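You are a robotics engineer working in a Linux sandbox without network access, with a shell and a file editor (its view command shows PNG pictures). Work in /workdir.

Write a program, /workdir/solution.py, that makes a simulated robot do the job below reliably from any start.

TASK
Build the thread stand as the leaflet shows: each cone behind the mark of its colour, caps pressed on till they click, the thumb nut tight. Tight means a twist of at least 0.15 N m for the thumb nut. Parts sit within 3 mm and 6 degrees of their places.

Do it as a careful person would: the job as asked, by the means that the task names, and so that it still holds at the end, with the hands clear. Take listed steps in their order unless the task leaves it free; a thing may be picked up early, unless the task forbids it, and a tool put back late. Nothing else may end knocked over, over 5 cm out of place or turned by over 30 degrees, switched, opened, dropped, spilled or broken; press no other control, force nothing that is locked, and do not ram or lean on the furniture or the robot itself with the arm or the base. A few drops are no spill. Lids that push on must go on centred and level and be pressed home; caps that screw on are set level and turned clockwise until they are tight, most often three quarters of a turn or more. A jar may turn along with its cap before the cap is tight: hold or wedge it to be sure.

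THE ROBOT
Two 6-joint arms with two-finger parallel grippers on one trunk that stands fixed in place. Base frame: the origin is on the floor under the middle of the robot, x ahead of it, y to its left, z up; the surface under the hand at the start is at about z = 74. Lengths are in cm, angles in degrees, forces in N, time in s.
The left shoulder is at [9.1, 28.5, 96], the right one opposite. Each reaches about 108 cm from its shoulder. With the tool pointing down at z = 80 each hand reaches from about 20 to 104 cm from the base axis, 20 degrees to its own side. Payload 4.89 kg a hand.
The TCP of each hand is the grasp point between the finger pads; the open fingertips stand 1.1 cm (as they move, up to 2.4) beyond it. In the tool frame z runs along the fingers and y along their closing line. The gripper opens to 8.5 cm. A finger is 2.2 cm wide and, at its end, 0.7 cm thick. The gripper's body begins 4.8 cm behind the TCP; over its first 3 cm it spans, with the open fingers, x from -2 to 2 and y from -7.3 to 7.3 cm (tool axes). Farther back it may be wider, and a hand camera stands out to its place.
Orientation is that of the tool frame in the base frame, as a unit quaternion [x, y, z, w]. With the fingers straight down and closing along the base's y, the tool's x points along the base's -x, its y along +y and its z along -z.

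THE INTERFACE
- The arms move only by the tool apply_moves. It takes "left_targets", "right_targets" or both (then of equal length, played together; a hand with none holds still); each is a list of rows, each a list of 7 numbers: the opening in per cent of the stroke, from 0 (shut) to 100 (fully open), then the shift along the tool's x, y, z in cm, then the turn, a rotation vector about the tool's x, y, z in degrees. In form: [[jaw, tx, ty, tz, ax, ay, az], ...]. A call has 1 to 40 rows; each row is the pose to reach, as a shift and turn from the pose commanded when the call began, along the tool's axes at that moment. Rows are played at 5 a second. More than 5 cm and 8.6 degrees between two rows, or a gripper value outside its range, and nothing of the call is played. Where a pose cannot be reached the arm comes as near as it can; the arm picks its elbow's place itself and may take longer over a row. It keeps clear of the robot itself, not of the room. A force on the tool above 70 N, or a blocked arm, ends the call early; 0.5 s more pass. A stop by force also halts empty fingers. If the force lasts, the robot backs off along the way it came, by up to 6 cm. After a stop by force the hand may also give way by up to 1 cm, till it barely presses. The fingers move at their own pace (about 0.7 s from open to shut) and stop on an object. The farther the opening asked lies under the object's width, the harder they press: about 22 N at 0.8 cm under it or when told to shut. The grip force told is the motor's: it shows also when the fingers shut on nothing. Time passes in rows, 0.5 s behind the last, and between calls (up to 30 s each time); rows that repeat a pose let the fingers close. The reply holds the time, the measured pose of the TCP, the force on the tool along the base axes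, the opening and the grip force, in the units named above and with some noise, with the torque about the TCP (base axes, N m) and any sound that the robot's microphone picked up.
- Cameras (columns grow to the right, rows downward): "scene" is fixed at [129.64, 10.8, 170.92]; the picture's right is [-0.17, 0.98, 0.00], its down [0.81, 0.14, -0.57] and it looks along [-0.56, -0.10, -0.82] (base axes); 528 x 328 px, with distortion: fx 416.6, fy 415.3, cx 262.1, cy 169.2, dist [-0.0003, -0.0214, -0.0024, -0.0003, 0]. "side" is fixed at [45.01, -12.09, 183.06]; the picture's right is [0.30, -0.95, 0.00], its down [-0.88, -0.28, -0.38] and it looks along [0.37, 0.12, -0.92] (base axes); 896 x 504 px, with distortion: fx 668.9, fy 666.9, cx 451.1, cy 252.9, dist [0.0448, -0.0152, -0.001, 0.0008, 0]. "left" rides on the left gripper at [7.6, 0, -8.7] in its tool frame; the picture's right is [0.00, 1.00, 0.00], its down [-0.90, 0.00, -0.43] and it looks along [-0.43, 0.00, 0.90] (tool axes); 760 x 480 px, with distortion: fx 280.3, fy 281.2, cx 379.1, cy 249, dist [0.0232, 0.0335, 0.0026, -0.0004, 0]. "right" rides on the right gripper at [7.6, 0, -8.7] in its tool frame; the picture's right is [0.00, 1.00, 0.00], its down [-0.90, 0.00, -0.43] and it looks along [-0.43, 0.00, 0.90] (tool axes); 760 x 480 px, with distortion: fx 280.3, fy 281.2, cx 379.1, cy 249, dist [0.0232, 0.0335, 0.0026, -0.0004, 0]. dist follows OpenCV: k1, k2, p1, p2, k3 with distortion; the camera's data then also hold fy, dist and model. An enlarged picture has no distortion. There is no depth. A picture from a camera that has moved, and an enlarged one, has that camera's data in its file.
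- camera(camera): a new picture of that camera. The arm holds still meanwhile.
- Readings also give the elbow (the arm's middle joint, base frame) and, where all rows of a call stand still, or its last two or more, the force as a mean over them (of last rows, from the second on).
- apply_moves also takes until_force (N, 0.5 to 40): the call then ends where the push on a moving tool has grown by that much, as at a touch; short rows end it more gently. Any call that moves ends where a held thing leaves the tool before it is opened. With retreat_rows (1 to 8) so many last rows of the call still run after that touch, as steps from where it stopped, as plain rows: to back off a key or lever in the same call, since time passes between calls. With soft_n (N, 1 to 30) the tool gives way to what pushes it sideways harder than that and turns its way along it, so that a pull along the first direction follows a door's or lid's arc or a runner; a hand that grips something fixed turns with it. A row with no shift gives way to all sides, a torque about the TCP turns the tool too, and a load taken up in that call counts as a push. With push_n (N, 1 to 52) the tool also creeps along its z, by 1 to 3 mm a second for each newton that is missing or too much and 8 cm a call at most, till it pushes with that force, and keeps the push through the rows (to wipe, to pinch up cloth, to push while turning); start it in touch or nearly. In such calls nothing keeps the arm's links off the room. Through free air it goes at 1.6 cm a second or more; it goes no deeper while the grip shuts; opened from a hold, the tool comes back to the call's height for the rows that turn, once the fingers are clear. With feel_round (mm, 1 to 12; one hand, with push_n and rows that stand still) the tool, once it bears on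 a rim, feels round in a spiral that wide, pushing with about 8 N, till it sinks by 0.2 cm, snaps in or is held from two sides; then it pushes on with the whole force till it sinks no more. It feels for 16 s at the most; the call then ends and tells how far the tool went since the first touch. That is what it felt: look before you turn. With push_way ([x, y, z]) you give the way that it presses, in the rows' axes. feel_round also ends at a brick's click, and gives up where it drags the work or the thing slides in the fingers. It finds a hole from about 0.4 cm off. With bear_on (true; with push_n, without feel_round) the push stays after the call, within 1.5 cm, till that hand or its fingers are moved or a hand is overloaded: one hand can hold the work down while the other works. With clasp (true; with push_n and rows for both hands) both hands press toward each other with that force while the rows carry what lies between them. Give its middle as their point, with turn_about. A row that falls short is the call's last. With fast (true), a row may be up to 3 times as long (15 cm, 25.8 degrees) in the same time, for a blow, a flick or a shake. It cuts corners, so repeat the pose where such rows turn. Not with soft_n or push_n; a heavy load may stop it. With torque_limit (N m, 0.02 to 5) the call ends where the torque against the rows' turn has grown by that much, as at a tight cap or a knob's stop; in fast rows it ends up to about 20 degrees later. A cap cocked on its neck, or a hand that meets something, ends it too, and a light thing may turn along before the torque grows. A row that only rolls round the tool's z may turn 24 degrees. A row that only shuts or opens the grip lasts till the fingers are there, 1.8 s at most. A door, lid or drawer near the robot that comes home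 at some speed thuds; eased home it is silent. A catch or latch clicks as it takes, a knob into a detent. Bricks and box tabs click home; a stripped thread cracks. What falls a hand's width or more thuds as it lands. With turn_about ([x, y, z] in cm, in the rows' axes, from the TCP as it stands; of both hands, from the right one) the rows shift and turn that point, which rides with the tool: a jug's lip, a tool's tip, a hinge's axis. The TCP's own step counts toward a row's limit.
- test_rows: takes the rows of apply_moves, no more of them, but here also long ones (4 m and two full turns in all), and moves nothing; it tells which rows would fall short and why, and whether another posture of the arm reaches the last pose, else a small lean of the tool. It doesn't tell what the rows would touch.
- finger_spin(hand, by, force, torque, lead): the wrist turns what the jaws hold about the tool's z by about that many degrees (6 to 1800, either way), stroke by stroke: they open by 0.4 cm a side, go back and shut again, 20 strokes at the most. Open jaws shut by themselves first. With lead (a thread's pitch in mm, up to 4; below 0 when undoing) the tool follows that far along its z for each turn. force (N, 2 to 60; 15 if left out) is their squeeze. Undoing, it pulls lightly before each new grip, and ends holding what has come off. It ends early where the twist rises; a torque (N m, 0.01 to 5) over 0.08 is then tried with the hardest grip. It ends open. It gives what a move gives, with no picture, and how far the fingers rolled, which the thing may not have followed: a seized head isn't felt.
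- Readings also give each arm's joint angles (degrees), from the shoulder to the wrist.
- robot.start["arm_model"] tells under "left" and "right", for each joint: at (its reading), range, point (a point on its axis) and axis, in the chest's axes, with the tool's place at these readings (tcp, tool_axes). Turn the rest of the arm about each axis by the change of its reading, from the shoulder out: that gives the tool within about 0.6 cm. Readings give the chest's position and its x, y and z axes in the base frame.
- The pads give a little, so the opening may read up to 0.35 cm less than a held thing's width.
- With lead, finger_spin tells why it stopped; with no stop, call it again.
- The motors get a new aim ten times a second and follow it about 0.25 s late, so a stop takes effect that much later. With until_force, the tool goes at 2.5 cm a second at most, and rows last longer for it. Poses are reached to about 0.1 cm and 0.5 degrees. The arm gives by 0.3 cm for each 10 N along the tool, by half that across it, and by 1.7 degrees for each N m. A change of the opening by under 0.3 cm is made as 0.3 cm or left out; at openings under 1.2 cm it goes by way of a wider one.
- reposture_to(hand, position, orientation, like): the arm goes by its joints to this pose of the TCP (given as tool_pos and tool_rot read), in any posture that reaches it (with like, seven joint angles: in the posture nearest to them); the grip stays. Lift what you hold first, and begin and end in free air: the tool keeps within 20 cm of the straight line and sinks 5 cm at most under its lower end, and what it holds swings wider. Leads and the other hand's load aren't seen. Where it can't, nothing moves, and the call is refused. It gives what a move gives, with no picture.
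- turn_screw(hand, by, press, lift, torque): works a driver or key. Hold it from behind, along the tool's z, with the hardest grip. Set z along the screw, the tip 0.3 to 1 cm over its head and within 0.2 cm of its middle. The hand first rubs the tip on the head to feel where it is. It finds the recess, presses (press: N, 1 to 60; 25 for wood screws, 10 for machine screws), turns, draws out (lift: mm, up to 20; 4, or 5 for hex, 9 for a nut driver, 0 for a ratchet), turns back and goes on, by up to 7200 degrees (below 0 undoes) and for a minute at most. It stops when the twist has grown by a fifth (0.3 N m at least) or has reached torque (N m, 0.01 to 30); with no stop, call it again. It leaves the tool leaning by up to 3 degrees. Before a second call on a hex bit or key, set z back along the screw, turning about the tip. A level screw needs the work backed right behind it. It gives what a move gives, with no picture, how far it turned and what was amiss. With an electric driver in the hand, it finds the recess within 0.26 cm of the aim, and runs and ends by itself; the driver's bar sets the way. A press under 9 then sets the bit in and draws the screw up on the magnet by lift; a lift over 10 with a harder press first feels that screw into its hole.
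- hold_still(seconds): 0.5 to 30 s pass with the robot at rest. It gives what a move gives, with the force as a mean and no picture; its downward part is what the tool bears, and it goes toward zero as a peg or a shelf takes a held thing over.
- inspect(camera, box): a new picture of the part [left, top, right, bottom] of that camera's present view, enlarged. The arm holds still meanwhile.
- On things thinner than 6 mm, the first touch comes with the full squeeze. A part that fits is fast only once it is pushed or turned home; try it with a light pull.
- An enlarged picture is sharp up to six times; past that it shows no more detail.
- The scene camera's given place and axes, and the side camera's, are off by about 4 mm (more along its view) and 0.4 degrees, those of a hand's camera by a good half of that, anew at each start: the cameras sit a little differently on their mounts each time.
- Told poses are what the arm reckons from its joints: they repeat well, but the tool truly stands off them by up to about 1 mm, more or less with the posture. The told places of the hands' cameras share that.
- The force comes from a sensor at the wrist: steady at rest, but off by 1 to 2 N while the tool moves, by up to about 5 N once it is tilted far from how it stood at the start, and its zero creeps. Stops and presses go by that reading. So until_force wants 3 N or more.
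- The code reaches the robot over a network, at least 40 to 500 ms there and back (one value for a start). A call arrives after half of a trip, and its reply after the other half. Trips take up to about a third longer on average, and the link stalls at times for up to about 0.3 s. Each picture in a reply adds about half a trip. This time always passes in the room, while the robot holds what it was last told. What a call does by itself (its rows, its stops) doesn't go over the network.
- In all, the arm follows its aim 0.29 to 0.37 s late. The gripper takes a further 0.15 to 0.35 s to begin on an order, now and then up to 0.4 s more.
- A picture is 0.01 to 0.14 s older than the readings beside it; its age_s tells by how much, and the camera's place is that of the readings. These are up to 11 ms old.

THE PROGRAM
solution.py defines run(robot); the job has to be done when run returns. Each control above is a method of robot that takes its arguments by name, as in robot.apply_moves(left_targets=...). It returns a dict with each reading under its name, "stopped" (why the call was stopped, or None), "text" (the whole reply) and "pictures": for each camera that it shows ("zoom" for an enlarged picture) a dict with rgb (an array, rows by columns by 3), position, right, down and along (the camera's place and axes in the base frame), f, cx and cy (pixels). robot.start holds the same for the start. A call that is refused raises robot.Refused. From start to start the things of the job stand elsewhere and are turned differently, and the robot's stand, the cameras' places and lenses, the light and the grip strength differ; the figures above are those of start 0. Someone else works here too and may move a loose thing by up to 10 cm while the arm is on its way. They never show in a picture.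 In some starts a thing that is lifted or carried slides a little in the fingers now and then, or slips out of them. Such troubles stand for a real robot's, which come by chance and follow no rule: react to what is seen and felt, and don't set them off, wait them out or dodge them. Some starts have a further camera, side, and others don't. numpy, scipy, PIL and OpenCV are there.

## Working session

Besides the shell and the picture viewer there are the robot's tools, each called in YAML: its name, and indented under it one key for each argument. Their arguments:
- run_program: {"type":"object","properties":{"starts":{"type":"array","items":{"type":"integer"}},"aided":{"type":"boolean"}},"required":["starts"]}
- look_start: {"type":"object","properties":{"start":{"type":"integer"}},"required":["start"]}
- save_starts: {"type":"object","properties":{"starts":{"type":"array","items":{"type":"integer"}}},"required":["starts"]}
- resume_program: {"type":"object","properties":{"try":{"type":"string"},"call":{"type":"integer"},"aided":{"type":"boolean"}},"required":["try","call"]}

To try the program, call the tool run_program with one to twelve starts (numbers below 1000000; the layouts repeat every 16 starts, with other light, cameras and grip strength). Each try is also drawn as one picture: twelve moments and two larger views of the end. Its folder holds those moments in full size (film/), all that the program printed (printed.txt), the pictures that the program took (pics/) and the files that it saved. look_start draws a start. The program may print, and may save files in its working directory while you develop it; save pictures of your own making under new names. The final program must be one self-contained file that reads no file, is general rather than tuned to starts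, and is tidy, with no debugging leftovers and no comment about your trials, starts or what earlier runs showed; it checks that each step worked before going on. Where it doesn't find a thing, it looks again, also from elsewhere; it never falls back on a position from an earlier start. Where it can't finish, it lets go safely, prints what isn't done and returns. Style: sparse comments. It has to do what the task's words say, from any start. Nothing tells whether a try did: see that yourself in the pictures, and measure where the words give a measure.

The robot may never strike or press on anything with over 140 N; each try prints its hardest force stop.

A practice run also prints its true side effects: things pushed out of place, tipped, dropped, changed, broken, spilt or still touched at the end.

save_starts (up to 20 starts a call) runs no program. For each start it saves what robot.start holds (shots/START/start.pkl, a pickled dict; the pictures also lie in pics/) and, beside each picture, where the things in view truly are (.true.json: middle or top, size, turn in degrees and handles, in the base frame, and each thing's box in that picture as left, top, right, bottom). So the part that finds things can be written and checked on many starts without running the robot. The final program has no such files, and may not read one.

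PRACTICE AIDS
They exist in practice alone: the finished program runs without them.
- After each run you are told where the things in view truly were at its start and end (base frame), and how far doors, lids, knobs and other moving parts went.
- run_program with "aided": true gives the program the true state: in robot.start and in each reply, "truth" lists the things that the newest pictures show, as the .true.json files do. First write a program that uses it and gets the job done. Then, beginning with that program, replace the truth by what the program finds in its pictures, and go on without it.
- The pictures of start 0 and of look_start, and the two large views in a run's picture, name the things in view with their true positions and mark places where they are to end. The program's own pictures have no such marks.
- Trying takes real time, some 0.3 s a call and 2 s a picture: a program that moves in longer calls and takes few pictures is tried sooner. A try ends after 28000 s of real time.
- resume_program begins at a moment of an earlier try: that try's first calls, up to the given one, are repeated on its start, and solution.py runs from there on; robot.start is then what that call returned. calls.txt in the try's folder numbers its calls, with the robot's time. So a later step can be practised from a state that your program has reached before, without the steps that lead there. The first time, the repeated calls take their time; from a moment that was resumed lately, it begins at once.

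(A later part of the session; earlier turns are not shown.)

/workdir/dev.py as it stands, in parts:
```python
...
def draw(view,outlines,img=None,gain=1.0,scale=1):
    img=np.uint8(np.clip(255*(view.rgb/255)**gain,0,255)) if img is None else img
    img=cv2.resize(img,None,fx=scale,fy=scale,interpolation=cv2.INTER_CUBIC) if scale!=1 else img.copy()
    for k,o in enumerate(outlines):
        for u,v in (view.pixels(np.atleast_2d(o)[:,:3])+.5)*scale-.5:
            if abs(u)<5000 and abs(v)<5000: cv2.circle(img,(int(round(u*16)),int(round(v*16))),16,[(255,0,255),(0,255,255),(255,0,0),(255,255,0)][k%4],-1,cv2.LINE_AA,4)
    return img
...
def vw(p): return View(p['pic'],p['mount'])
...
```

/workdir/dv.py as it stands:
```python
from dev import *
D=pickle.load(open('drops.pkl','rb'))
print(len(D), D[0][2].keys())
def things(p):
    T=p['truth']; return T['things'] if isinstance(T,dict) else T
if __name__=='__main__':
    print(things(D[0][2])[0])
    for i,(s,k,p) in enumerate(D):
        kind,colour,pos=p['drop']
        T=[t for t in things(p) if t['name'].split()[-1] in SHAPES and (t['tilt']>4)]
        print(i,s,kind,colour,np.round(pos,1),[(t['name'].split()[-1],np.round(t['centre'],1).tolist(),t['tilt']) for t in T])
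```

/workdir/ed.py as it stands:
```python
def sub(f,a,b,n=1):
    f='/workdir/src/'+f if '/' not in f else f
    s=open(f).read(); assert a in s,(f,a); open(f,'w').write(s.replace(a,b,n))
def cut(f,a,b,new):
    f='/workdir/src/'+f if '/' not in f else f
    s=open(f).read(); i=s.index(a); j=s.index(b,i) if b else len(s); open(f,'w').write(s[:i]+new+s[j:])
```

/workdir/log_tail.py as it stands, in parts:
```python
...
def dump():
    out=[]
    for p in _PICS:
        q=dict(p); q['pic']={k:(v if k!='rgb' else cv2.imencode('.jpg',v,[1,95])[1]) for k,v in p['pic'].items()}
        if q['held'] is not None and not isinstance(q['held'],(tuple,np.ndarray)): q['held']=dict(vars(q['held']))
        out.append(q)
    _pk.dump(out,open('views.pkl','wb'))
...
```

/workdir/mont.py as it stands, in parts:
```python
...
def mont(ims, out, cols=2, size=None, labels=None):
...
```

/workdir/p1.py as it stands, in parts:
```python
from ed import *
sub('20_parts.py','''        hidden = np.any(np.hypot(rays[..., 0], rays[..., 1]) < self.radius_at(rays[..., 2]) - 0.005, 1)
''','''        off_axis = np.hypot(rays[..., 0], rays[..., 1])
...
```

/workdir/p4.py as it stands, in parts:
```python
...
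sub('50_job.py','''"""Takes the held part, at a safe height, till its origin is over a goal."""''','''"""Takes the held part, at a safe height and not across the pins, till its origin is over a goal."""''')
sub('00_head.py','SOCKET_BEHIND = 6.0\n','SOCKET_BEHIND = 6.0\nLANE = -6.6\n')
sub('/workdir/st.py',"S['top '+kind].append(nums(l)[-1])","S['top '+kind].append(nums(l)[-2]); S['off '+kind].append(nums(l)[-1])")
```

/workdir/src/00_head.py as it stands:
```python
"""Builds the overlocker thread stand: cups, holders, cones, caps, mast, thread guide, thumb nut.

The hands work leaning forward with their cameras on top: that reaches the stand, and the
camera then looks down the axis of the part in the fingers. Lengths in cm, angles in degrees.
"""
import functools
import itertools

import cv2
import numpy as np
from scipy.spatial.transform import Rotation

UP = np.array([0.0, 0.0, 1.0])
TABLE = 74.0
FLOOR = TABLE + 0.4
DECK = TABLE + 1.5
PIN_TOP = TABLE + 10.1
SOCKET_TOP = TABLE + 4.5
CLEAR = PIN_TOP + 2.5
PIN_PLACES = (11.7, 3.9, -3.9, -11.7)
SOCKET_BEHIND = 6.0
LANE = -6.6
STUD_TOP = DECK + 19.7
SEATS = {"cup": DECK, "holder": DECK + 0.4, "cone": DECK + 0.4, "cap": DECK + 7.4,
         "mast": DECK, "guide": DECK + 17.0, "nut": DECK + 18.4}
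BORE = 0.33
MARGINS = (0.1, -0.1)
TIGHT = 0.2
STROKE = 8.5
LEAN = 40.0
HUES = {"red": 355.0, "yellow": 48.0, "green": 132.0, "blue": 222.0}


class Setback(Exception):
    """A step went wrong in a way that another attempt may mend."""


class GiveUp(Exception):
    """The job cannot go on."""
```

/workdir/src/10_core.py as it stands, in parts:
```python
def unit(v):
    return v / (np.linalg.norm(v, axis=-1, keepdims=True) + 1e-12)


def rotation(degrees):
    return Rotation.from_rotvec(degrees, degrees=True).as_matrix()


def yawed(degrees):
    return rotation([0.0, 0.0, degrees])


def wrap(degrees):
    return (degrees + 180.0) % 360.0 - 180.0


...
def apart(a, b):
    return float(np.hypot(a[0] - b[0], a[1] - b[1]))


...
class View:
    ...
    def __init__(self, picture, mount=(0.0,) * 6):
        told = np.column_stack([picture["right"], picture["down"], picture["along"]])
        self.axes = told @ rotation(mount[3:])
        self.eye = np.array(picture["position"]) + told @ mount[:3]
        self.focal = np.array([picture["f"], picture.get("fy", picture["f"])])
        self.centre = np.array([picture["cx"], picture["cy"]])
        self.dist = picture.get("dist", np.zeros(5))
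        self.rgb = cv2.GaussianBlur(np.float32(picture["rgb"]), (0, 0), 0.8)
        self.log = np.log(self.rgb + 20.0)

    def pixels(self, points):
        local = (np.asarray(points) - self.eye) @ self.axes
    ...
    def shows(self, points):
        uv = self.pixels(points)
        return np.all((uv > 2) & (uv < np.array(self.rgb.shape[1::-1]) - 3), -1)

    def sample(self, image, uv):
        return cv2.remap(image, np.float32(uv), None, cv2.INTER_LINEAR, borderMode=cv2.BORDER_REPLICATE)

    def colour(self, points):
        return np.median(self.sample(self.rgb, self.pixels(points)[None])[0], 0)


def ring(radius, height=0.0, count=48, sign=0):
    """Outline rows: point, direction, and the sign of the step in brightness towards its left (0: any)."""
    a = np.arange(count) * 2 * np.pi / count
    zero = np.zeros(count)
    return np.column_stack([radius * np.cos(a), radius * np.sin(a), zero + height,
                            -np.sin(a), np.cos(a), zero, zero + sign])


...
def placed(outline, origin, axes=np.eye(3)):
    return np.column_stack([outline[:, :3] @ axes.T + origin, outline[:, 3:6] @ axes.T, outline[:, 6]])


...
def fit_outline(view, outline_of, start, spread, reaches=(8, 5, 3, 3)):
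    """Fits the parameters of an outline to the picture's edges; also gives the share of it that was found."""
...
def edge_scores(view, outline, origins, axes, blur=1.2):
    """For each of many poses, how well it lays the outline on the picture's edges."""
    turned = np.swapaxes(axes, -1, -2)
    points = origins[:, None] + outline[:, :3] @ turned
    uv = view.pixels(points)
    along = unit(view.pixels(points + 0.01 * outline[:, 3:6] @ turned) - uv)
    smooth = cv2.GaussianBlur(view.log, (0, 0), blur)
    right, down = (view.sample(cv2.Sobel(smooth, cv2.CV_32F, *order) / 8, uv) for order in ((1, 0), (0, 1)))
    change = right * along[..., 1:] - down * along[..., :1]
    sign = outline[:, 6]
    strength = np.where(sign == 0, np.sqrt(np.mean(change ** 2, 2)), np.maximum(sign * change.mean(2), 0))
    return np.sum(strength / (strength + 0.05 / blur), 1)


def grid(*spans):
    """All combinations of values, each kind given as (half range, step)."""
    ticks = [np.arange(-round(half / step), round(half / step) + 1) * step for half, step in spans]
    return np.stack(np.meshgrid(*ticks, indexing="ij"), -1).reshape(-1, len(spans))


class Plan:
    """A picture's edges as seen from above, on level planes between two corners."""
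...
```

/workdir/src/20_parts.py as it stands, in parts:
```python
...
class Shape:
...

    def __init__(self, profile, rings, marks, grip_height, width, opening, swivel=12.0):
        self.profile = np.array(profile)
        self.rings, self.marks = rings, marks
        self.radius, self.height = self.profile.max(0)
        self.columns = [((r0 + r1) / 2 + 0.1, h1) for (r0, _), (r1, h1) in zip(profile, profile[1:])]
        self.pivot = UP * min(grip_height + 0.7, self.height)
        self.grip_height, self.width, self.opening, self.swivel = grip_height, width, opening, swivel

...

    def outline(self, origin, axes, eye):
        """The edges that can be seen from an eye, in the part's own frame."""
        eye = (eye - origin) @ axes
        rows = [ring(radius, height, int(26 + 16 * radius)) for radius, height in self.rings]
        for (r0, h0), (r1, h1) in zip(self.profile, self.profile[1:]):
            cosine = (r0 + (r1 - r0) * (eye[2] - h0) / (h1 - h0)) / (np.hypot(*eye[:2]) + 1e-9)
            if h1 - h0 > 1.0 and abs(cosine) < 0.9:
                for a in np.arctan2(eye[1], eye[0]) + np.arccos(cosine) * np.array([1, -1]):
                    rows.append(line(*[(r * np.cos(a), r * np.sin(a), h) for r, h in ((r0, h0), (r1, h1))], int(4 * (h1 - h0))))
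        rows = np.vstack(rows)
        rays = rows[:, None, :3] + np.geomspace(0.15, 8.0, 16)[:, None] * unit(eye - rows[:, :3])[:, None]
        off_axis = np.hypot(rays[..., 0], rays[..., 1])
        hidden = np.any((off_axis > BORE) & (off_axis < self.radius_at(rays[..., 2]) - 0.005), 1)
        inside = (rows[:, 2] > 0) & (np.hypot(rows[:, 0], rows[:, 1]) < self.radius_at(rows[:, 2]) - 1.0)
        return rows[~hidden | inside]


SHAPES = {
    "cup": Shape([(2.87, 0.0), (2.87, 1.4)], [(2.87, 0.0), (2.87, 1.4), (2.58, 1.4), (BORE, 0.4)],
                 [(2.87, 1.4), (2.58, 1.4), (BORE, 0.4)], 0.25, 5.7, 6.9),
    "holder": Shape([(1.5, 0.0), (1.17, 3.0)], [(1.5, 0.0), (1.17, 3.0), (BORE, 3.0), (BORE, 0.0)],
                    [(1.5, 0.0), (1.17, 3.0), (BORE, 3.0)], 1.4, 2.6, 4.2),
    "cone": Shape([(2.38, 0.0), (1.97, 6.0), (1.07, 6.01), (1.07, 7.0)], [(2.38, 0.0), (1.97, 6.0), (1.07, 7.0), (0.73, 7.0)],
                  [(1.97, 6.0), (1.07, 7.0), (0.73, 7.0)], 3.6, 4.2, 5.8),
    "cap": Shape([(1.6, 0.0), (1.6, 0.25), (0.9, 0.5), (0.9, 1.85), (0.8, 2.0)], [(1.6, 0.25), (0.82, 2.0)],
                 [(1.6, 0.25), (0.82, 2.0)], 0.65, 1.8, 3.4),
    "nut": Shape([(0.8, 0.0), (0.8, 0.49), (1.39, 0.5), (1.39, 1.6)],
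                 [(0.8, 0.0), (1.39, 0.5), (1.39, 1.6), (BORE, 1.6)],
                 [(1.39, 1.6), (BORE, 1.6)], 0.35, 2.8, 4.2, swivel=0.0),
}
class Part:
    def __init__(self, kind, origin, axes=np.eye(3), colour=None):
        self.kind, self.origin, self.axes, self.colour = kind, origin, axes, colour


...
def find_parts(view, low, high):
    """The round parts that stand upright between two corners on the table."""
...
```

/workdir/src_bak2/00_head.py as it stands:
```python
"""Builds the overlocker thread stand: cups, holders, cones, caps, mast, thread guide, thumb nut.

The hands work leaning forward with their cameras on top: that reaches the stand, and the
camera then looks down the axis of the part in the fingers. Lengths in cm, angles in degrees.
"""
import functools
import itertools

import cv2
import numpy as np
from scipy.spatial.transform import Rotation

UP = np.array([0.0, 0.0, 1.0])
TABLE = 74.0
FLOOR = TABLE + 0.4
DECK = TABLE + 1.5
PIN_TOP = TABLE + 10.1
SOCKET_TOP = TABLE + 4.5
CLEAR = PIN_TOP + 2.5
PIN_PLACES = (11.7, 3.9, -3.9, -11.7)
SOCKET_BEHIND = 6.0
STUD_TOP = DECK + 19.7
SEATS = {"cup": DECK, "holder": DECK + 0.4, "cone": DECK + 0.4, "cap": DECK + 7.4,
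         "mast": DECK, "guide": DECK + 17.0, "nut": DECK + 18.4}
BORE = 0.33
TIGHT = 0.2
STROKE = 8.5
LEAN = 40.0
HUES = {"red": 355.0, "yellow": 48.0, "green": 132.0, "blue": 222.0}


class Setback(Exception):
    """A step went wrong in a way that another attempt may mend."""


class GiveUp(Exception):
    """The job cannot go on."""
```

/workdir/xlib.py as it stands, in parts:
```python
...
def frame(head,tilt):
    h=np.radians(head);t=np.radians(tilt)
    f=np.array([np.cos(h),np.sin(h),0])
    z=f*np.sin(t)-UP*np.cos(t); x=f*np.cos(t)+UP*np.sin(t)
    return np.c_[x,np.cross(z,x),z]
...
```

View /workdir/o.png

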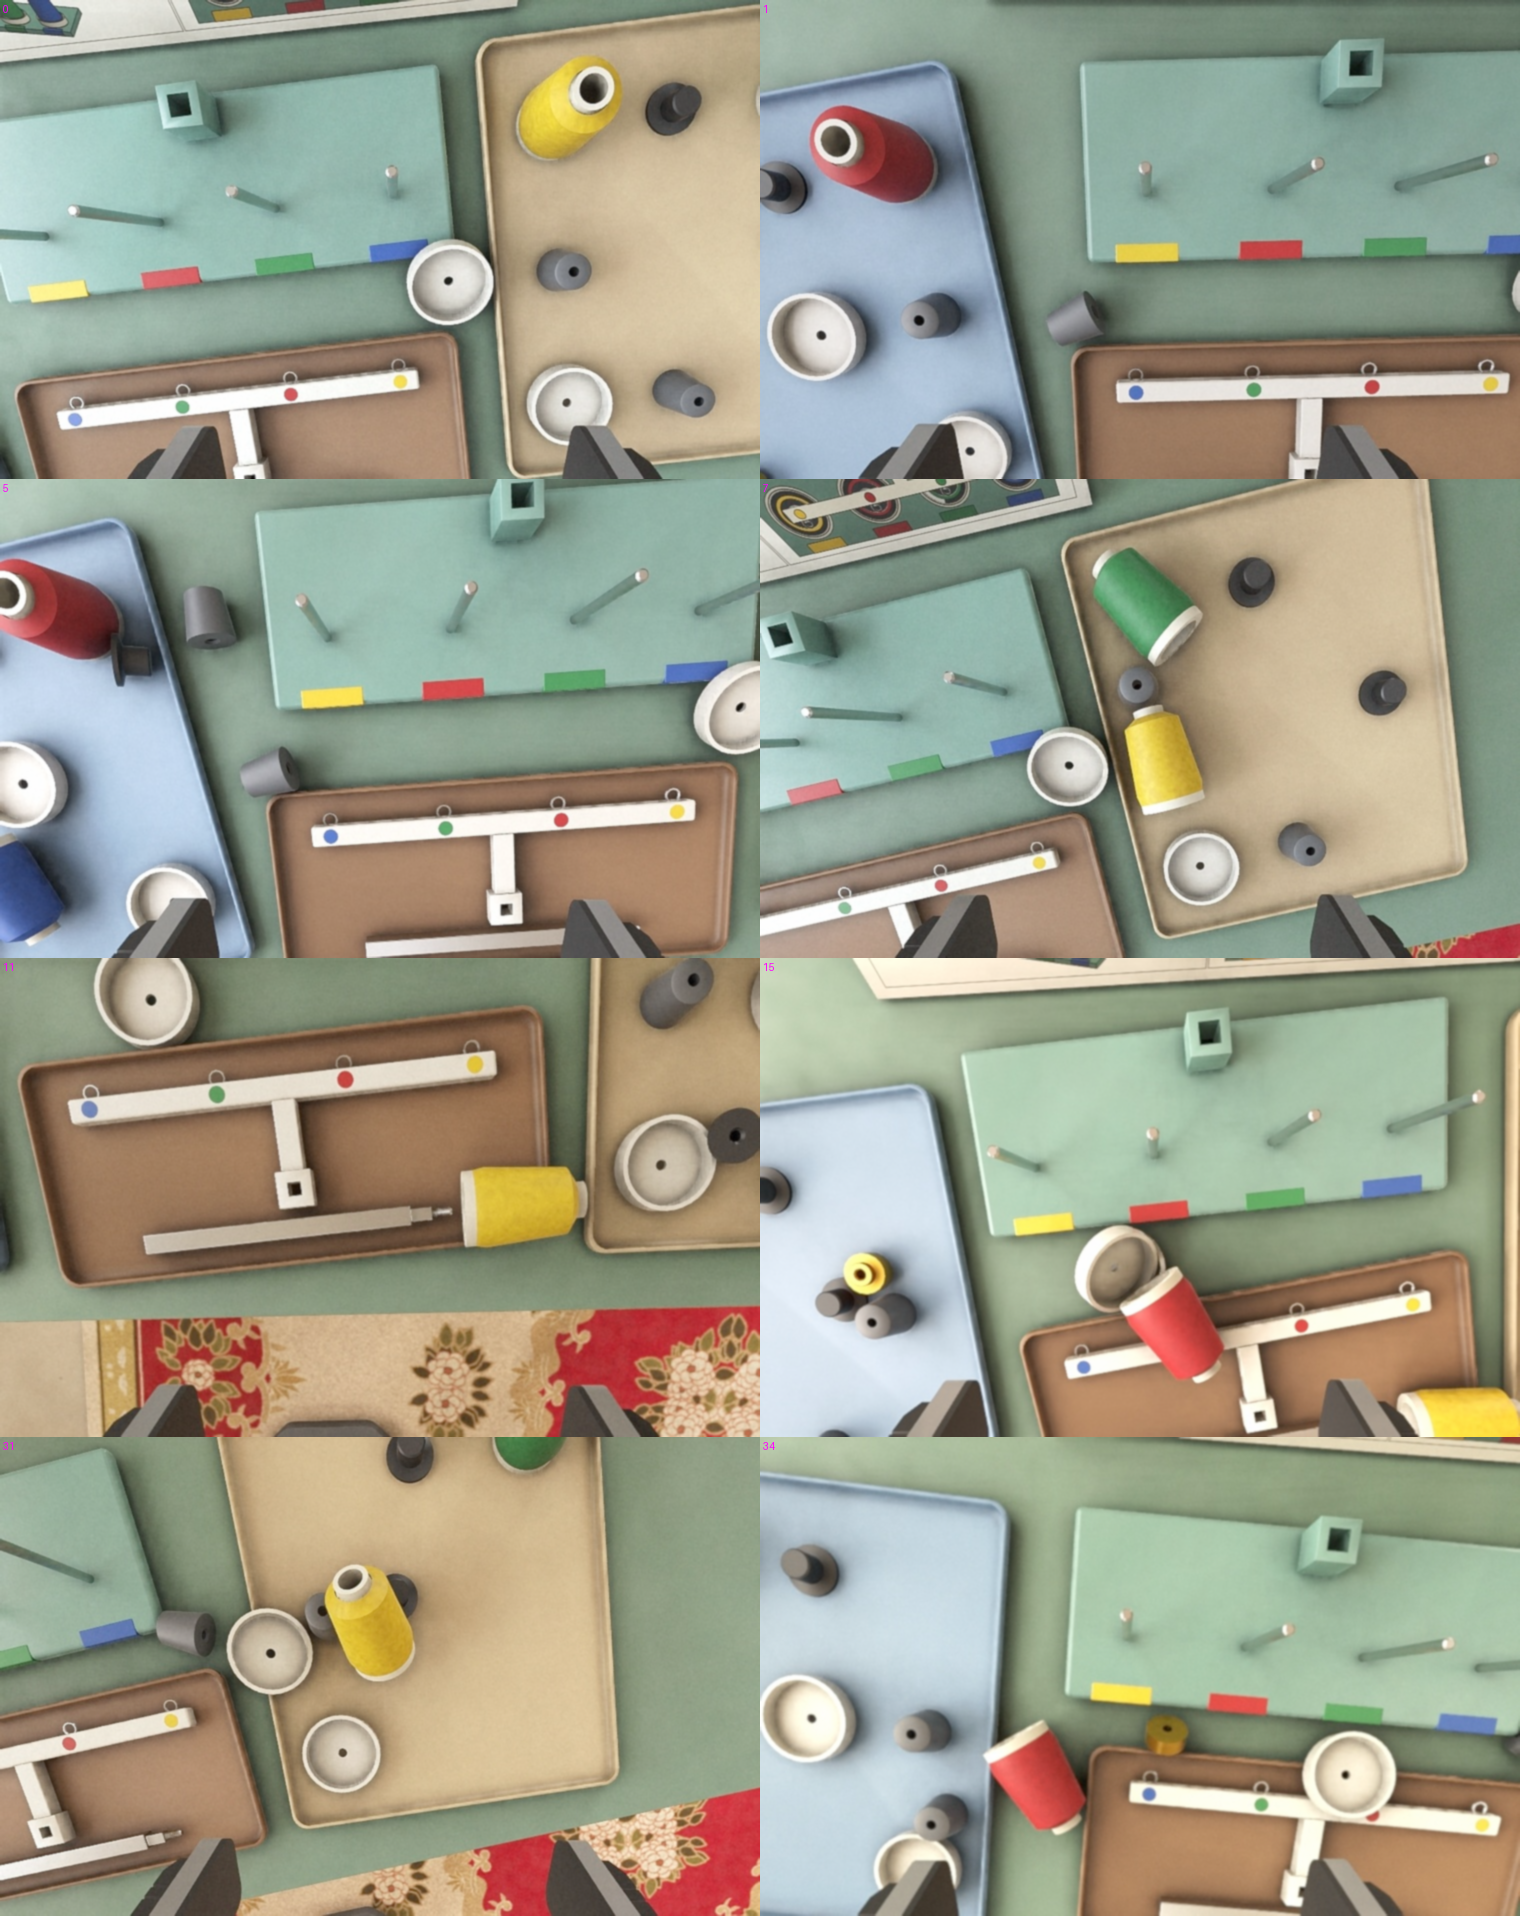

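```bash
cd /workdir && cat > src/25_tumbled.py <<'EOF'
def tinted(view, kind, colour):
    """Which pixels have about the colour of a kind of part."""
    hue, saturation, value = np.moveaxis(cv2.cvtColor(view.rgb / 255, cv2.COLOR_RGB2HSV), 2, 0)
    if kind not in SHADES:
        return (np.abs(wrap(hue - HUES[colour or "yellow"])) < 25.0) & (saturation > 0.38)
    dim, bright = np.multiply(SHADES[kind], np.median(value))
    return (saturation < (0.26 if kind == "cup" else 0.16)) & (dim < value) & (value < bright)


def hull(view, part):
    points = np.vstack([ring(*row)[:, :3] for row in SHAPES[part.kind].profile])
    return cv2.convexHull(np.int32(np.rint(view.pixels(part.origin + points @ part.axes.T))))


def fit_tumbled(view, kind, middle, axes, reaches=(5, 3, 2)):
    """Fits a round part that may lie any way; gives it, and how well it fits."""
    shape = SHAPES[kind]
    ways = np.linalg.svd(unit(middle - view.eye)[None])[2]
    for reach in reaches:
        def pose(x):
            turned = axes @ rotation([x[3], x[4], 0.0])
            return middle + x[:3] @ ways - turned @ shape.middle, turned

        outline = shape.outline(*pose(np.zeros(5)), view.eye)
        x, found = fit_outline(view, lambda x: placed(outline, *pose(x)), np.zeros(5), [0.4, 0.3, 0.3, 5.0, 5.0], (reach, reach))
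        origin, axes = pose(x)
        middle = origin + axes @ shape.middle
    return Part(kind, origin, axes), found, len(outline)


def find_tumbled(view, kind, colour, low, high, known):
    shape, mask = SHAPES[kind], np.float32(tinted(view, kind, colour))
    for part in known:
        cv2.fillConvexPoly(mask, hull(view, part), 0.0)
    cells = Plan(view, low, high, 0.2).cells
    points = np.dstack([cells, np.full(cells.shape[:2], FLOOR + shape.radius / 2)])
    share = cv2.GaussianBlur(view.sample(mask, view.pixels(points)) * view.shows(points), (0, 0), 2.5 * shape.radius)
    peaks = (share == cv2.dilate(share, np.ones((11, 11)))) & (share > 0.4)
    turns = [yawed(azimuth) @ rotation([0.0, tilt, 0.0]) for tilt in TILTS
             for azimuth in np.arange(0.0, 360.0, 15.0 if 25 < tilt < 155 else 45.0 if tilt % 180 else 360.0)]
    results = []
    for spot in points[peaks][np.argsort(-share[peaks])[:6]]:
        ray, guesses = (view.eye - spot) / (view.eye - spot)[2], []
        shifts = grid((0.5 * shape.radius, 0.08 * shape.radius), (0.5 * shape.radius, 0.08 * shape.radius), (0, 1))
        for axes in turns:
            middle = spot + (FLOOR + shape.depth(axes) - spot[2]) * ray
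            outline = shape.outline(middle - axes @ shape.middle, axes, view.eye)
            scores = edge_scores(view, outline, middle + shifts - axes @ shape.middle, axes, 1.5)
            guesses.append((scores.max() / len(outline) ** 0.7, middle + shifts[scores.argmax()], axes))
        for _, middle, axes in sorted(guesses, key=lambda guess: -guess[0])[:6]:
            part, found, n = fit_tumbled(view, kind, middle, axes)
            inside = cv2.fillConvexPoly(np.zeros(mask.shape, np.uint8), hull(view, part), 1) > 0
            results.append((found, mask[inside].mean() if inside.any() else 0, n, part))
    return results


EOF
python3 - <<'EOF'
from ed import *
sub('00_head.py','HUES =','SHADES = {"cup": (1.0, 3.0), "holder": (0.35, 0.85), "cap": (0.1, 0.6)}\nTILTS = (0, 20, 40, 65, 80, 95, 113, 160, 180)\nHUES =')
sub('20_parts.py','''        self.pivot =''','''        self.middle = UP * self.height / 2
        self.pivot =''')
sub('20_parts.py','''    def outline(self, origin, axes, eye):
        """The edges that can be seen from an eye, in the part's own frame."""''','''    def depth(self, axes):
        """How far the turned part reaches below its middle."""
        return np.max(self.profile[:, 0] * np.hypot(*axes[:2, 2]) - (self.profile[:, 1] - self.height / 2) * axes[2, 2])

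    def outline(self, origin, axes, eye):
        """The edges that can be seen from an eye, in the part's own frame."""''')
sub('10_core.py','''    smooth = cv2.GaussianBlur(view.log, (0, 0), blur)
    right, down = (view.sample(cv2.Sobel(smooth, cv2.CV_32F, *order) / 8, uv) for order in ((1, 0), (0, 1)))
''','''    right, down = (view.sample(slope, uv) for slope in view.slopes(blur))
''')
sub('10_core.py','''        self.log = np.log(self.rgb + 20.0)
''','''        self.log = np.log(self.rgb + 20.0)
        self.gradients = {}
''')
sub('10_core.py','''    def colour(self, points):''','''    def slopes(self, blur):
        if blur not in self.gradients:
            smooth = cv2.GaussianBlur(self.log, (0, 0), blur)
            self.gradients[blur] = [cv2.Sobel(smooth, cv2.CV_32F, *order) / 8 for order in ((1, 0), (0, 1))]
        return self.gradients[blur]

    def colour(self, points):''')
EOF
cat > tt.py <<'EOF'
from dv import *
from multiprocessing import Pool
cv2.setNumThreads(1)
def one(i):
    s,k,p=D[i]; v=vw(p); kind,colour,pos=p['drop']; t0=time.time()
    known=find_parts(v,pos-15,pos+15)
    R=find_tumbled(v,kind,colour,pos-15,pos+15,known)
    T=[t for t in things(p) if t['name'].split()[-1]==kind and (not colour or colour in t['name'])]
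    out=[f'{i} {kind} t={time.time()-t0:.1f} known {[q.kind for q in known if q.kind==kind]} true tilts {[t["tilt"] for t in T]}']
    R.sort(key=lambda r:-(r[0]+r[1])); shown=[]; o=[]
    for f,m,n,part in R:
        c=part.origin+part.axes@SHAPES[kind].middle; tilt=np.degrees(np.arccos(part.axes[2,2]))
        if any(apart(c,a)<1 and ax@part.axes[:,2]>.9 for a,ax in shown): continue
        shown.append((c,part.axes[:,2]))
        t=min(T,key=lambda t:apart(t['centre'],c)) if T else dict(centre=c*0,tilt=-1)
        out.append(f'    found {f:.2f} mask {m:.2f} n {n} tilt {tilt:.0f}/{t["tilt"]} err {np.round(c-t["centre"],1)} low {c[2]-SHAPES[kind].depth(part.axes):.1f}')
        o.append(placed(SHAPES[kind].outline(part.origin,part.axes,v.eye),part.origin,part.axes))
        if len(shown)==3: break
    return '\n'.join(out),draw(v,o[:1],gain=.8)
if __name__=='__main__':
    idx=[int(a) for a in sys.argv[1:]] or range(len(D))
    R=Pool(4).map(one,idx)
    for r in R: print(r[0])
    pickle.dump([r[1] for r in R],open('tt.pkl','wb'))
EOF
nproc; time python3 tt.py
```

```text
2
36 dict_keys(['who', 'side', 'pos', 'axes', 'gap', 'mount', 'pic', 'held', 'truth', 'call', 'drop', 'stand'])multiprocessing.pool.RemoteTraceback: 
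"""
Traceback (most recent call last):
  File "/workdir/tt.py", line 7, in one
    R=find_tumbled(v,kind,colour,pos-15,pos+15,known)
  File "/workdir/src/25_tumbled.py", line 48, in find_tumbled
    scores = edge_scores(view, outline, middle + shifts - axes @ shape.middle, axes, 1.5)
  File "/workdir/src/10_core.py", line 140, in edge_scores
    right, down = (view.sample(slope, uv) for slope in view.slopes(blur))
    ^^^^^^^^^^^
  File "/workdir/src/10_core.py", line 140, in <genexpr>
    right, down = (view.sample(slope, uv) for slope in view.slopes(blur))
                   ~~~~~~~~~~~^^^^^^^^^^^
  File "/workdir/src/10_core.py", line 60, in sample
    return cv2.remap(image, np.float32(uv), None, cv2.INTER_LINEAR, borderMode=cv2.BORDER_REPLICATE)
           ~~~~~~~~~^^^^^^^^^^^^^^^^^^^^^^^^^^^^^^^^^^^^^^^^^^^^^^^^^^^^^^^^^^^^^^^^^^^^^^^^^^^^^^^^
cv2.error: OpenCV(4.12.0) /io/opencv/modules/imgproc/src/imgwarp.cpp:1703: error: (-215:Assertion failed) !_map1.empty() in function 'remap'

"""

The above exception was the direct cause of the following exception:

Traceback (most recent call last):
  File "/workdir/tt.py", line 22, in <module>
    R=Pool(4).map(one,idx)
cv2.error: OpenCV(4.12.0) /io/opencv/modules/imgproc/src/imgwarp.cpp:1703: error: (-215:Assertion failed) !_map1.empty() in function 'remap'


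real	0m41.422s
user	1m18.915s
sys	0m1.053s
```

```bash
cd /workdir && python3 - <<'EOF'
from ed import *
sub('20_parts.py','''        rows = [ring(radius, height, int(26 + 16 * radius)) for radius, height in self.rings]
''','''        rings = self.rings + (self.underside if eye[2] < 0 else [])
        rows = [ring(radius, height, int(26 + 16 * radius)) for radius, height in rings]
''')
sub('20_parts.py','''    def __init__(self, profile, rings, marks, grip_height, width, opening, swivel=12.0):
        self.profile = np.array(profile)
        self.rings, self.marks = rings, marks
''','''    def __init__(self, profile, rings, marks, underside, grip_height, width, opening, swivel=12.0):
        self.profile = np.array(profile)
        self.rings, self.marks, self.underside = rings, marks, [(radius, 0.0) for radius in underside]
''')
sub('20_parts.py','(BORE, 0.4)], 0.25,','(BORE, 0.4)], [], 0.25,')
sub('20_parts.py','(BORE, 3.0)], 1.4,','(BORE, 3.0)], [], 1.4,')
sub('20_parts.py','(0.73, 7.0)], 3.6,','(0.73, 7.0)], [1.75], 3.6,')
sub('20_parts.py','(0.82, 2.0)], 0.65,','(0.82, 2.0)], [1.6, BORE], 0.65,')
sub('20_parts.py','(BORE, 1.6)], 0.35,','(BORE, 1.6)], [BORE], 0.35,')
sub('/workdir/tt.py','Pool(4)','Pool(2)')
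EOF
time python3 tt.py
```

```text
36 dict_keys(['who', 'side', 'pos', 'axes', 'gap', 'mount', 'pic', 'held', 'truth', 'call', 'drop', 'stand'])
0 cup t=3.9 known ['cup', 'cup'] true tilts [0, 0, 0, 19]
    found 0.59 mask 0.75 n 111 tilt 105/19 err [-5.9 14.1  1.5] low 74.2
    found 0.63 mask 0.65 n 147 tilt 80/19 err [-5.7 14.2  1.7] low 74.3
    found 0.41 mask 0.80 n 147 tilt 97/19 err [ 6.7 13.3  1.8] low 74.4
1 holder t=1.9 known ['holder'] true tilts [96, 0, 0, 0]
    found 0.71 mask 0.85 n 125 tilt 112/96 err [-11.1 -17.5   0.8] low 74.4
    found 0.83 mask 0.73 n 125 tilt 82/96 err [-10.2 -17.3   0.8] low 74.4
    found 0.49 mask 0.87 n 73 tilt 66/96 err [-10.9 -17.6   1. ] low 74.3
2 cone t=2.9 known [] true tilts [95]
    found 0.72 mask 0.71 n 218 tilt 94/95 err [ 0.1  0.1 -0.1] low 74.4
    found 0.58 mask 0.73 n 129 tilt 111/95 err [-0.2  0.   0.9] low 74.7
    found 0.51 mask 0.80 n 206 tilt 83/95 err [1.4 0.1 0.6] low 74.4
3 holder t=3.3 known [] true tilts [96, 96, 0, 0]
    found 0.74 mask 0.67 n 73 tilt 95/96 err [-0.1 -0.1  0.4] low 74.3
    found 0.70 mask 0.68 n 128 tilt 99/0 err [-5.2 23.7  0.3] low 74.8
    found 0.74 mask 0.61 n 125 tilt 81/0 err [-18.5  15.7   0.6] low 74.8
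4 cone t=1.0 known [] true tilts [95]
    found 0.72 mask 0.77 n 217 tilt 91/95 err [0.1 0.2 0.5] low 74.8
    found 0.59 mask 0.71 n 207 tilt 63/95 err [0.1 0.3 0.9] low 73.8
    found 0.44 mask 0.70 n 207 tilt 83/95 err [ 0.8 -0.2  0.1] low 73.9
5 cap t=1.6 known [] true tilts [112]
    found 0.61 mask 0.92 n 140 tilt 99/112 err [-19.8 -28.4  -0. ] low 74.1
    found 0.52 mask 0.72 n 140 tilt 79/112 err [ 1.3 -5.8  0.6] low 74.5
    found 0.45 mask 0.69 n 60 tilt 74/112 err [ 1.9 -5.8  0.5] low 74.3
6 nut t=2.0 known ['nut'] true tilts []
    found 0.83 mask 0.82 n 132 tilt 96/-1 err [57.8 33.5 75.8] low 74.4
    found 0.76 mask 0.87 n 132 tilt 80/-1 err [58.4 34.1 75.8] low 74.4
    found 0.67 mask 0.83 n 109 tilt 109/-1 err [58.9 23.3 75.9] low 74.4
7 cone t=1.1 known [] true tilts [95]
    found 0.69 mask 0.70 n 217 tilt 95/95 err [ 0.1  0.1 -0.2] low 74.3
    found 0.68 mask 0.58 n 217 tilt 95/95 err [-0.5  0.8 -0.3] low 74.1
    found 0.48 mask 0.61 n 206 tilt 95/95 err [0.1 0.6 0.3] low 74.7
8 cup t=4.7 known ['cup'] true tilts [0, 0, 0, 0]
    found 0.38 mask 0.79 n 111 tilt 113/0 err [ 7.8 -4.5  2.2] low 74.3
    found 0.14 mask 0.97 n 214 tilt 99/0 err [ 9.1 -0.1  2.6] low 74.4
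    found 0.11 mask 0.99 n 128 tilt 161/0 err [11.9  0.   1.4] low 74.5
9 cone t=0.3 known ['cone', 'cone'] true tilts [0]
10 cap t=0.3 known [] true tilts [0]
11 cone t=4.9 known [] true tilts [84]
    found 0.74 mask 0.85 n 130 tilt 81/84 err [0.  0.2 0.5] low 74.5
    found 0.66 mask 0.91 n 216 tilt 89/84 err [ 2.5 18.7  0.8] low 75.3
    found 0.47 mask 0.97 n 206 tilt 102/84 err [ 1.2 18.4 -0.3] low 74.2
12 cap t=1.1 known ['cap', 'cap'] true tilts [0]
    found 0.67 mask 0.49 n 140 tilt 98/0 err [-12.6 -24.2   0.2] low 74.2
    found 0.47 mask 0.49 n 61 tilt 65/0 err [-12.2 -23.5   0.8] low 74.3
    found 0.35 mask 0.50 n 141 tilt 78/0 err [-10.1   2.4   0.7] low 74.4
13 cup t=4.3 known ['cup'] true tilts [1, 0, 0, 0]
    found 0.35 mask 0.81 n 111 tilt 112/1 err [-4.3  9.9  1.1] low 74.4
    found 0.12 mask 0.98 n 214 tilt 98/1 err [ 8.2 -1.3  1.1] low 74.4
    found 0.33 mask 0.76 n 111 tilt 112/1 err [ 3.1 10.   1.1] low 74.4
14 nut t=3.4 known ['nut'] true tilts []
    found 0.16 mask 1.00 n 132 tilt 68/-1 err [68.8  1.1 75.8] low 74.4
    found 0.13 mask 1.00 n 171 tilt 112/-1 err [68.9  0.9 76.1] low 74.5
    found 0.10 mask 1.00 n 132 tilt 66/-1 err [68.9  0.1 75.8] low 74.4
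15 cone t=1.0 known [] true tilts [91]
    found 0.55 mask 0.77 n 130 tilt 78/91 err [0.1 0.1 0.1] low 74.6
    found 0.44 mask 0.77 n 217 tilt 105/91 err [-0.   0.1 -0.4] low 74.6
    found 0.46 mask 0.76 n 206 tilt 96/91 err [ 0.3  0.1 -0.5] low 74.9
16 cup t=4.4 known ['cup'] true tilts []
    found 0.56 mask 0.86 n 111 tilt 97/-1 err [80.8 -7.2 77.2] low 74.2
    found 0.68 mask 0.62 n 214 tilt 68/-1 err [73.1 -9.6 77.6] low 74.6
    found 0.41 mask 0.70 n 147 tilt 93/-1 err [91.1 -0.7 77.3] low 74.4
17 holder t=1.2 known ['holder'] true tilts []
    found 0.78 mask 0.56 n 128 tilt 98/-1 err [74.  -6.4 75.7] low 74.3
    found 0.74 mask 0.56 n 125 tilt 96/-1 err [81.7  1.3 75.6] low 74.3
    found 0.73 mask 0.51 n 125 tilt 82/-1 err [74.2 -6.1 76.1] low 74.4
18 cone t=1.0 known [] true tilts []
    found 0.55 mask 0.79 n 206 tilt 66/-1 err [ 86.5 -10.4  77.4] low 73.8
    found 0.40 mask 0.78 n 207 tilt 63/-1 err [ 85.4 -10.7  77.6] low 73.9
    found 0.35 mask 0.75 n 217 tilt 93/-1 err [85.7 -9.5 76.1] low 73.9
19 cap t=1.5 known ['cap'] true tilts []
    found 0.92 mask 0.78 n 105 tilt 160/-1 err [85.4 20.3 75.1] low 73.9
    found 0.65 mask 0.96 n 140 tilt 98/-1 err [72.2 -0.7 75.7] low 74.3
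    found 0.69 mask 0.92 n 140 tilt 99/-1 err [70.3 26.3 75.5] low 74.1
20 holder t=3.0 known [] true tilts []
    found 0.66 mask 0.88 n 128 tilt 67/-1 err [ 70.1 -28.9  76.1] low 74.1
    found 0.59 mask 0.88 n 128 tilt 109/-1 err [ 83.8 -27.   76.2] low 74.6
    found 0.64 mask 0.81 n 125 tilt 113/-1 err [ 70.4 -29.   76. ] low 74.4
21 cone t=1.0 known ['cone'] true tilts []
    found 0.79 mask 0.68 n 218 tilt 97/-1 err [ 79.7 -34.1  76.9] low 74.6
    found 0.37 mask 0.52 n 218 tilt 78/-1 err [ 80.1 -32.3  77.8] low 74.7
22 cap t=2.4 known ['cap'] true tilts []
    found 0.64 mask 0.98 n 140 tilt 98/-1 err [ 69.5 -28.5  75.7] low 74.2
    found 0.69 mask 0.72 n 140 tilt 94/-1 err [ 86.2 -15.   75.9] low 74.4
    found 0.41 mask 0.75 n 58 tilt 92/-1 err [ 86.3 -13.7  76. ] low 74.4
23 cup t=4.7 known [] true tilts []
    found 0.69 mask 0.94 n 144 tilt 156/-1 err [ 87.2 -21.2  75.8] low 74.0
    found 0.67 mask 0.92 n 140 tilt 163/-1 err [ 87.1 -21.2  76. ] low 74.5
    found 0.47 mask 0.95 n 196 tilt 19/-1 err [ 87.2 -21.2  75.7] low 74.1
24 nut t=2.5 known ['nut'] true tilts []
    found 0.78 mask 0.71 n 110 tilt 89/-1 err [87.2  5.4 75.7] low 74.3
    found 0.75 mask 0.69 n 110 tilt 89/-1 err [87.7  5.4 75.7] low 74.3
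    found 0.67 mask 0.59 n 132 tilt 77/-1 err [81.8 -6.7 75.9] low 74.4
25 cone t=3.2 known [] true tilts []
    found 0.67 mask 0.83 n 132 tilt 96/-1 err [ 78.4 -47.   76.9] low 74.7
    found 0.46 mask 0.78 n 206 tilt 84/-1 err [ 78.2 -46.7  77.4] low 74.6
    found 0.42 mask 0.76 n 207 tilt 68/-1 err [ 78.2 -46.6  77.6] low 74.1
26 cup t=4.6 known ['cup', 'cup'] true tilts [0, 0, 0, 13]
    found 0.59 mask 0.89 n 111 tilt 84/13 err [-4.4 19.6  1. ] low 74.0
    found 0.80 mask 0.62 n 214 tilt 69/0 err [-2.1 21.2  2.8] low 74.9
    found 0.57 mask 0.81 n 111 tilt 96/13 err [-4.4 18.1  0.8] low 73.8
27 holder t=1.3 known ['holder', 'holder'] true tilts [0, 0, 0, 0]
    found 0.71 mask 0.53 n 124 tilt 100/0 err [ 9.5 -3.6 -0.2] low 74.3
    found 0.75 mask 0.45 n 128 tilt 80/0 err [ 8.4 -3.6  0.2] low 74.4
    found 0.54 mask 0.47 n 128 tilt 107/0 err [ 8.4 -4.2  0.1] low 74.4
28 cone t=1.1 known [] true tilts [95]
    found 0.67 mask 0.82 n 130 tilt 94/95 err [ 0.1 -0.1  0.2] low 74.3
    found 0.48 mask 0.75 n 207 tilt 84/95 err [ 0.1 -0.1  1. ] low 74.5
    found 0.46 mask 0.71 n 206 tilt 69/95 err [ 0.4 -0.3  1.9] low 74.7
29 cap t=0.3 known ['cap', 'cap'] true tilts [0]
30 holder t=1.2 known [] true tilts [0, 0, 0, 96]
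    found 0.96 mask 0.91 n 125 tilt 96/96 err [0.1 0.  0.4] low 74.3
    found 0.76 mask 0.89 n 128 tilt 84/96 err [0.  0.1 0.6] low 74.3
    found 0.80 mask 0.51 n 127 tilt 1/0 err [ 0.1 -0.1 -0.1] low 74.3
31 cone t=4.9 known ['cone'] true tilts [35]
    found 0.41 mask 0.99 n 206 tilt 88/35 err [-7.2 13.  -1.3] low 74.8
    found 0.59 mask 0.78 n 207 tilt 62/35 err [-19.7   0.1  -0.7] low 74.1
    found 0.39 mask 0.98 n 130 tilt 70/35 err [-8.9 14.4 -1.3] low 73.9
32 cap t=0.7 known [] true tilts [0]
    found 0.78 mask 0.64 n 125 tilt 113/0 err [  6.1 -60.6  -0.1] low 74.1
    found 0.60 mask 0.63 n 124 tilt 147/0 err [  6.6 -59.3  -0.3] low 73.9
    found 0.48 mask 0.57 n 107 tilt 161/0 err [  5.9 -59.7   0.3] low 74.5
33 cup t=4.5 known ['cup'] true tilts [0, 0, 9, 15]
    found 0.89 mask 0.62 n 213 tilt 65/9 err [-9.9  2.9  1.6] low 74.7
    found 0.82 mask 0.65 n 109 tilt 114/9 err [-10.4   2.9   1.5] low 74.6
    found 0.44 mask 0.77 n 111 tilt 98/9 err [-4.1  1.8  1.4] low 74.4
34 nut t=3.6 known [] true tilts []
    found 0.27 mask 1.00 n 132 tilt 67/-1 err [69.9  9.7 75.9] low 74.5
    found 0.17 mask 1.00 n 132 tilt 66/-1 err [69.6  9.5 76. ] low 74.6
    found 0.13 mask 1.00 n 132 tilt 82/-1 err [70.1  9.5 75.8] low 74.4
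35 cone t=0.3 known ['cone'] true tilts [0]
real	0m49.739s
user	1m24.988s
sys	0m0.824s
```

```bash
cd /workdir && cat > tm.py <<'EOF'
from dv import *
ims=[]
for i in (1,3,5,17,19,20,22,23):
    p=D[i][2]; v=vw(p); kind,colour,pos=p['drop']
    m=tinted(v,kind,colour); im=draw(v,[],gain=.8); im[m]=im[m]*.5+np.array([127,0,127]); ims.append(im)
mont(ims,'o.png',2,0.9,[1,3,5,17,19,20,22,23])
EOF
python3 tm.py
```

```text
36 dict_keys(['who', 'side', 'pos', 'axes', 'gap', 'mount', 'pic', 'held', 'truth', 'call', 'drop', 'stand'])
```

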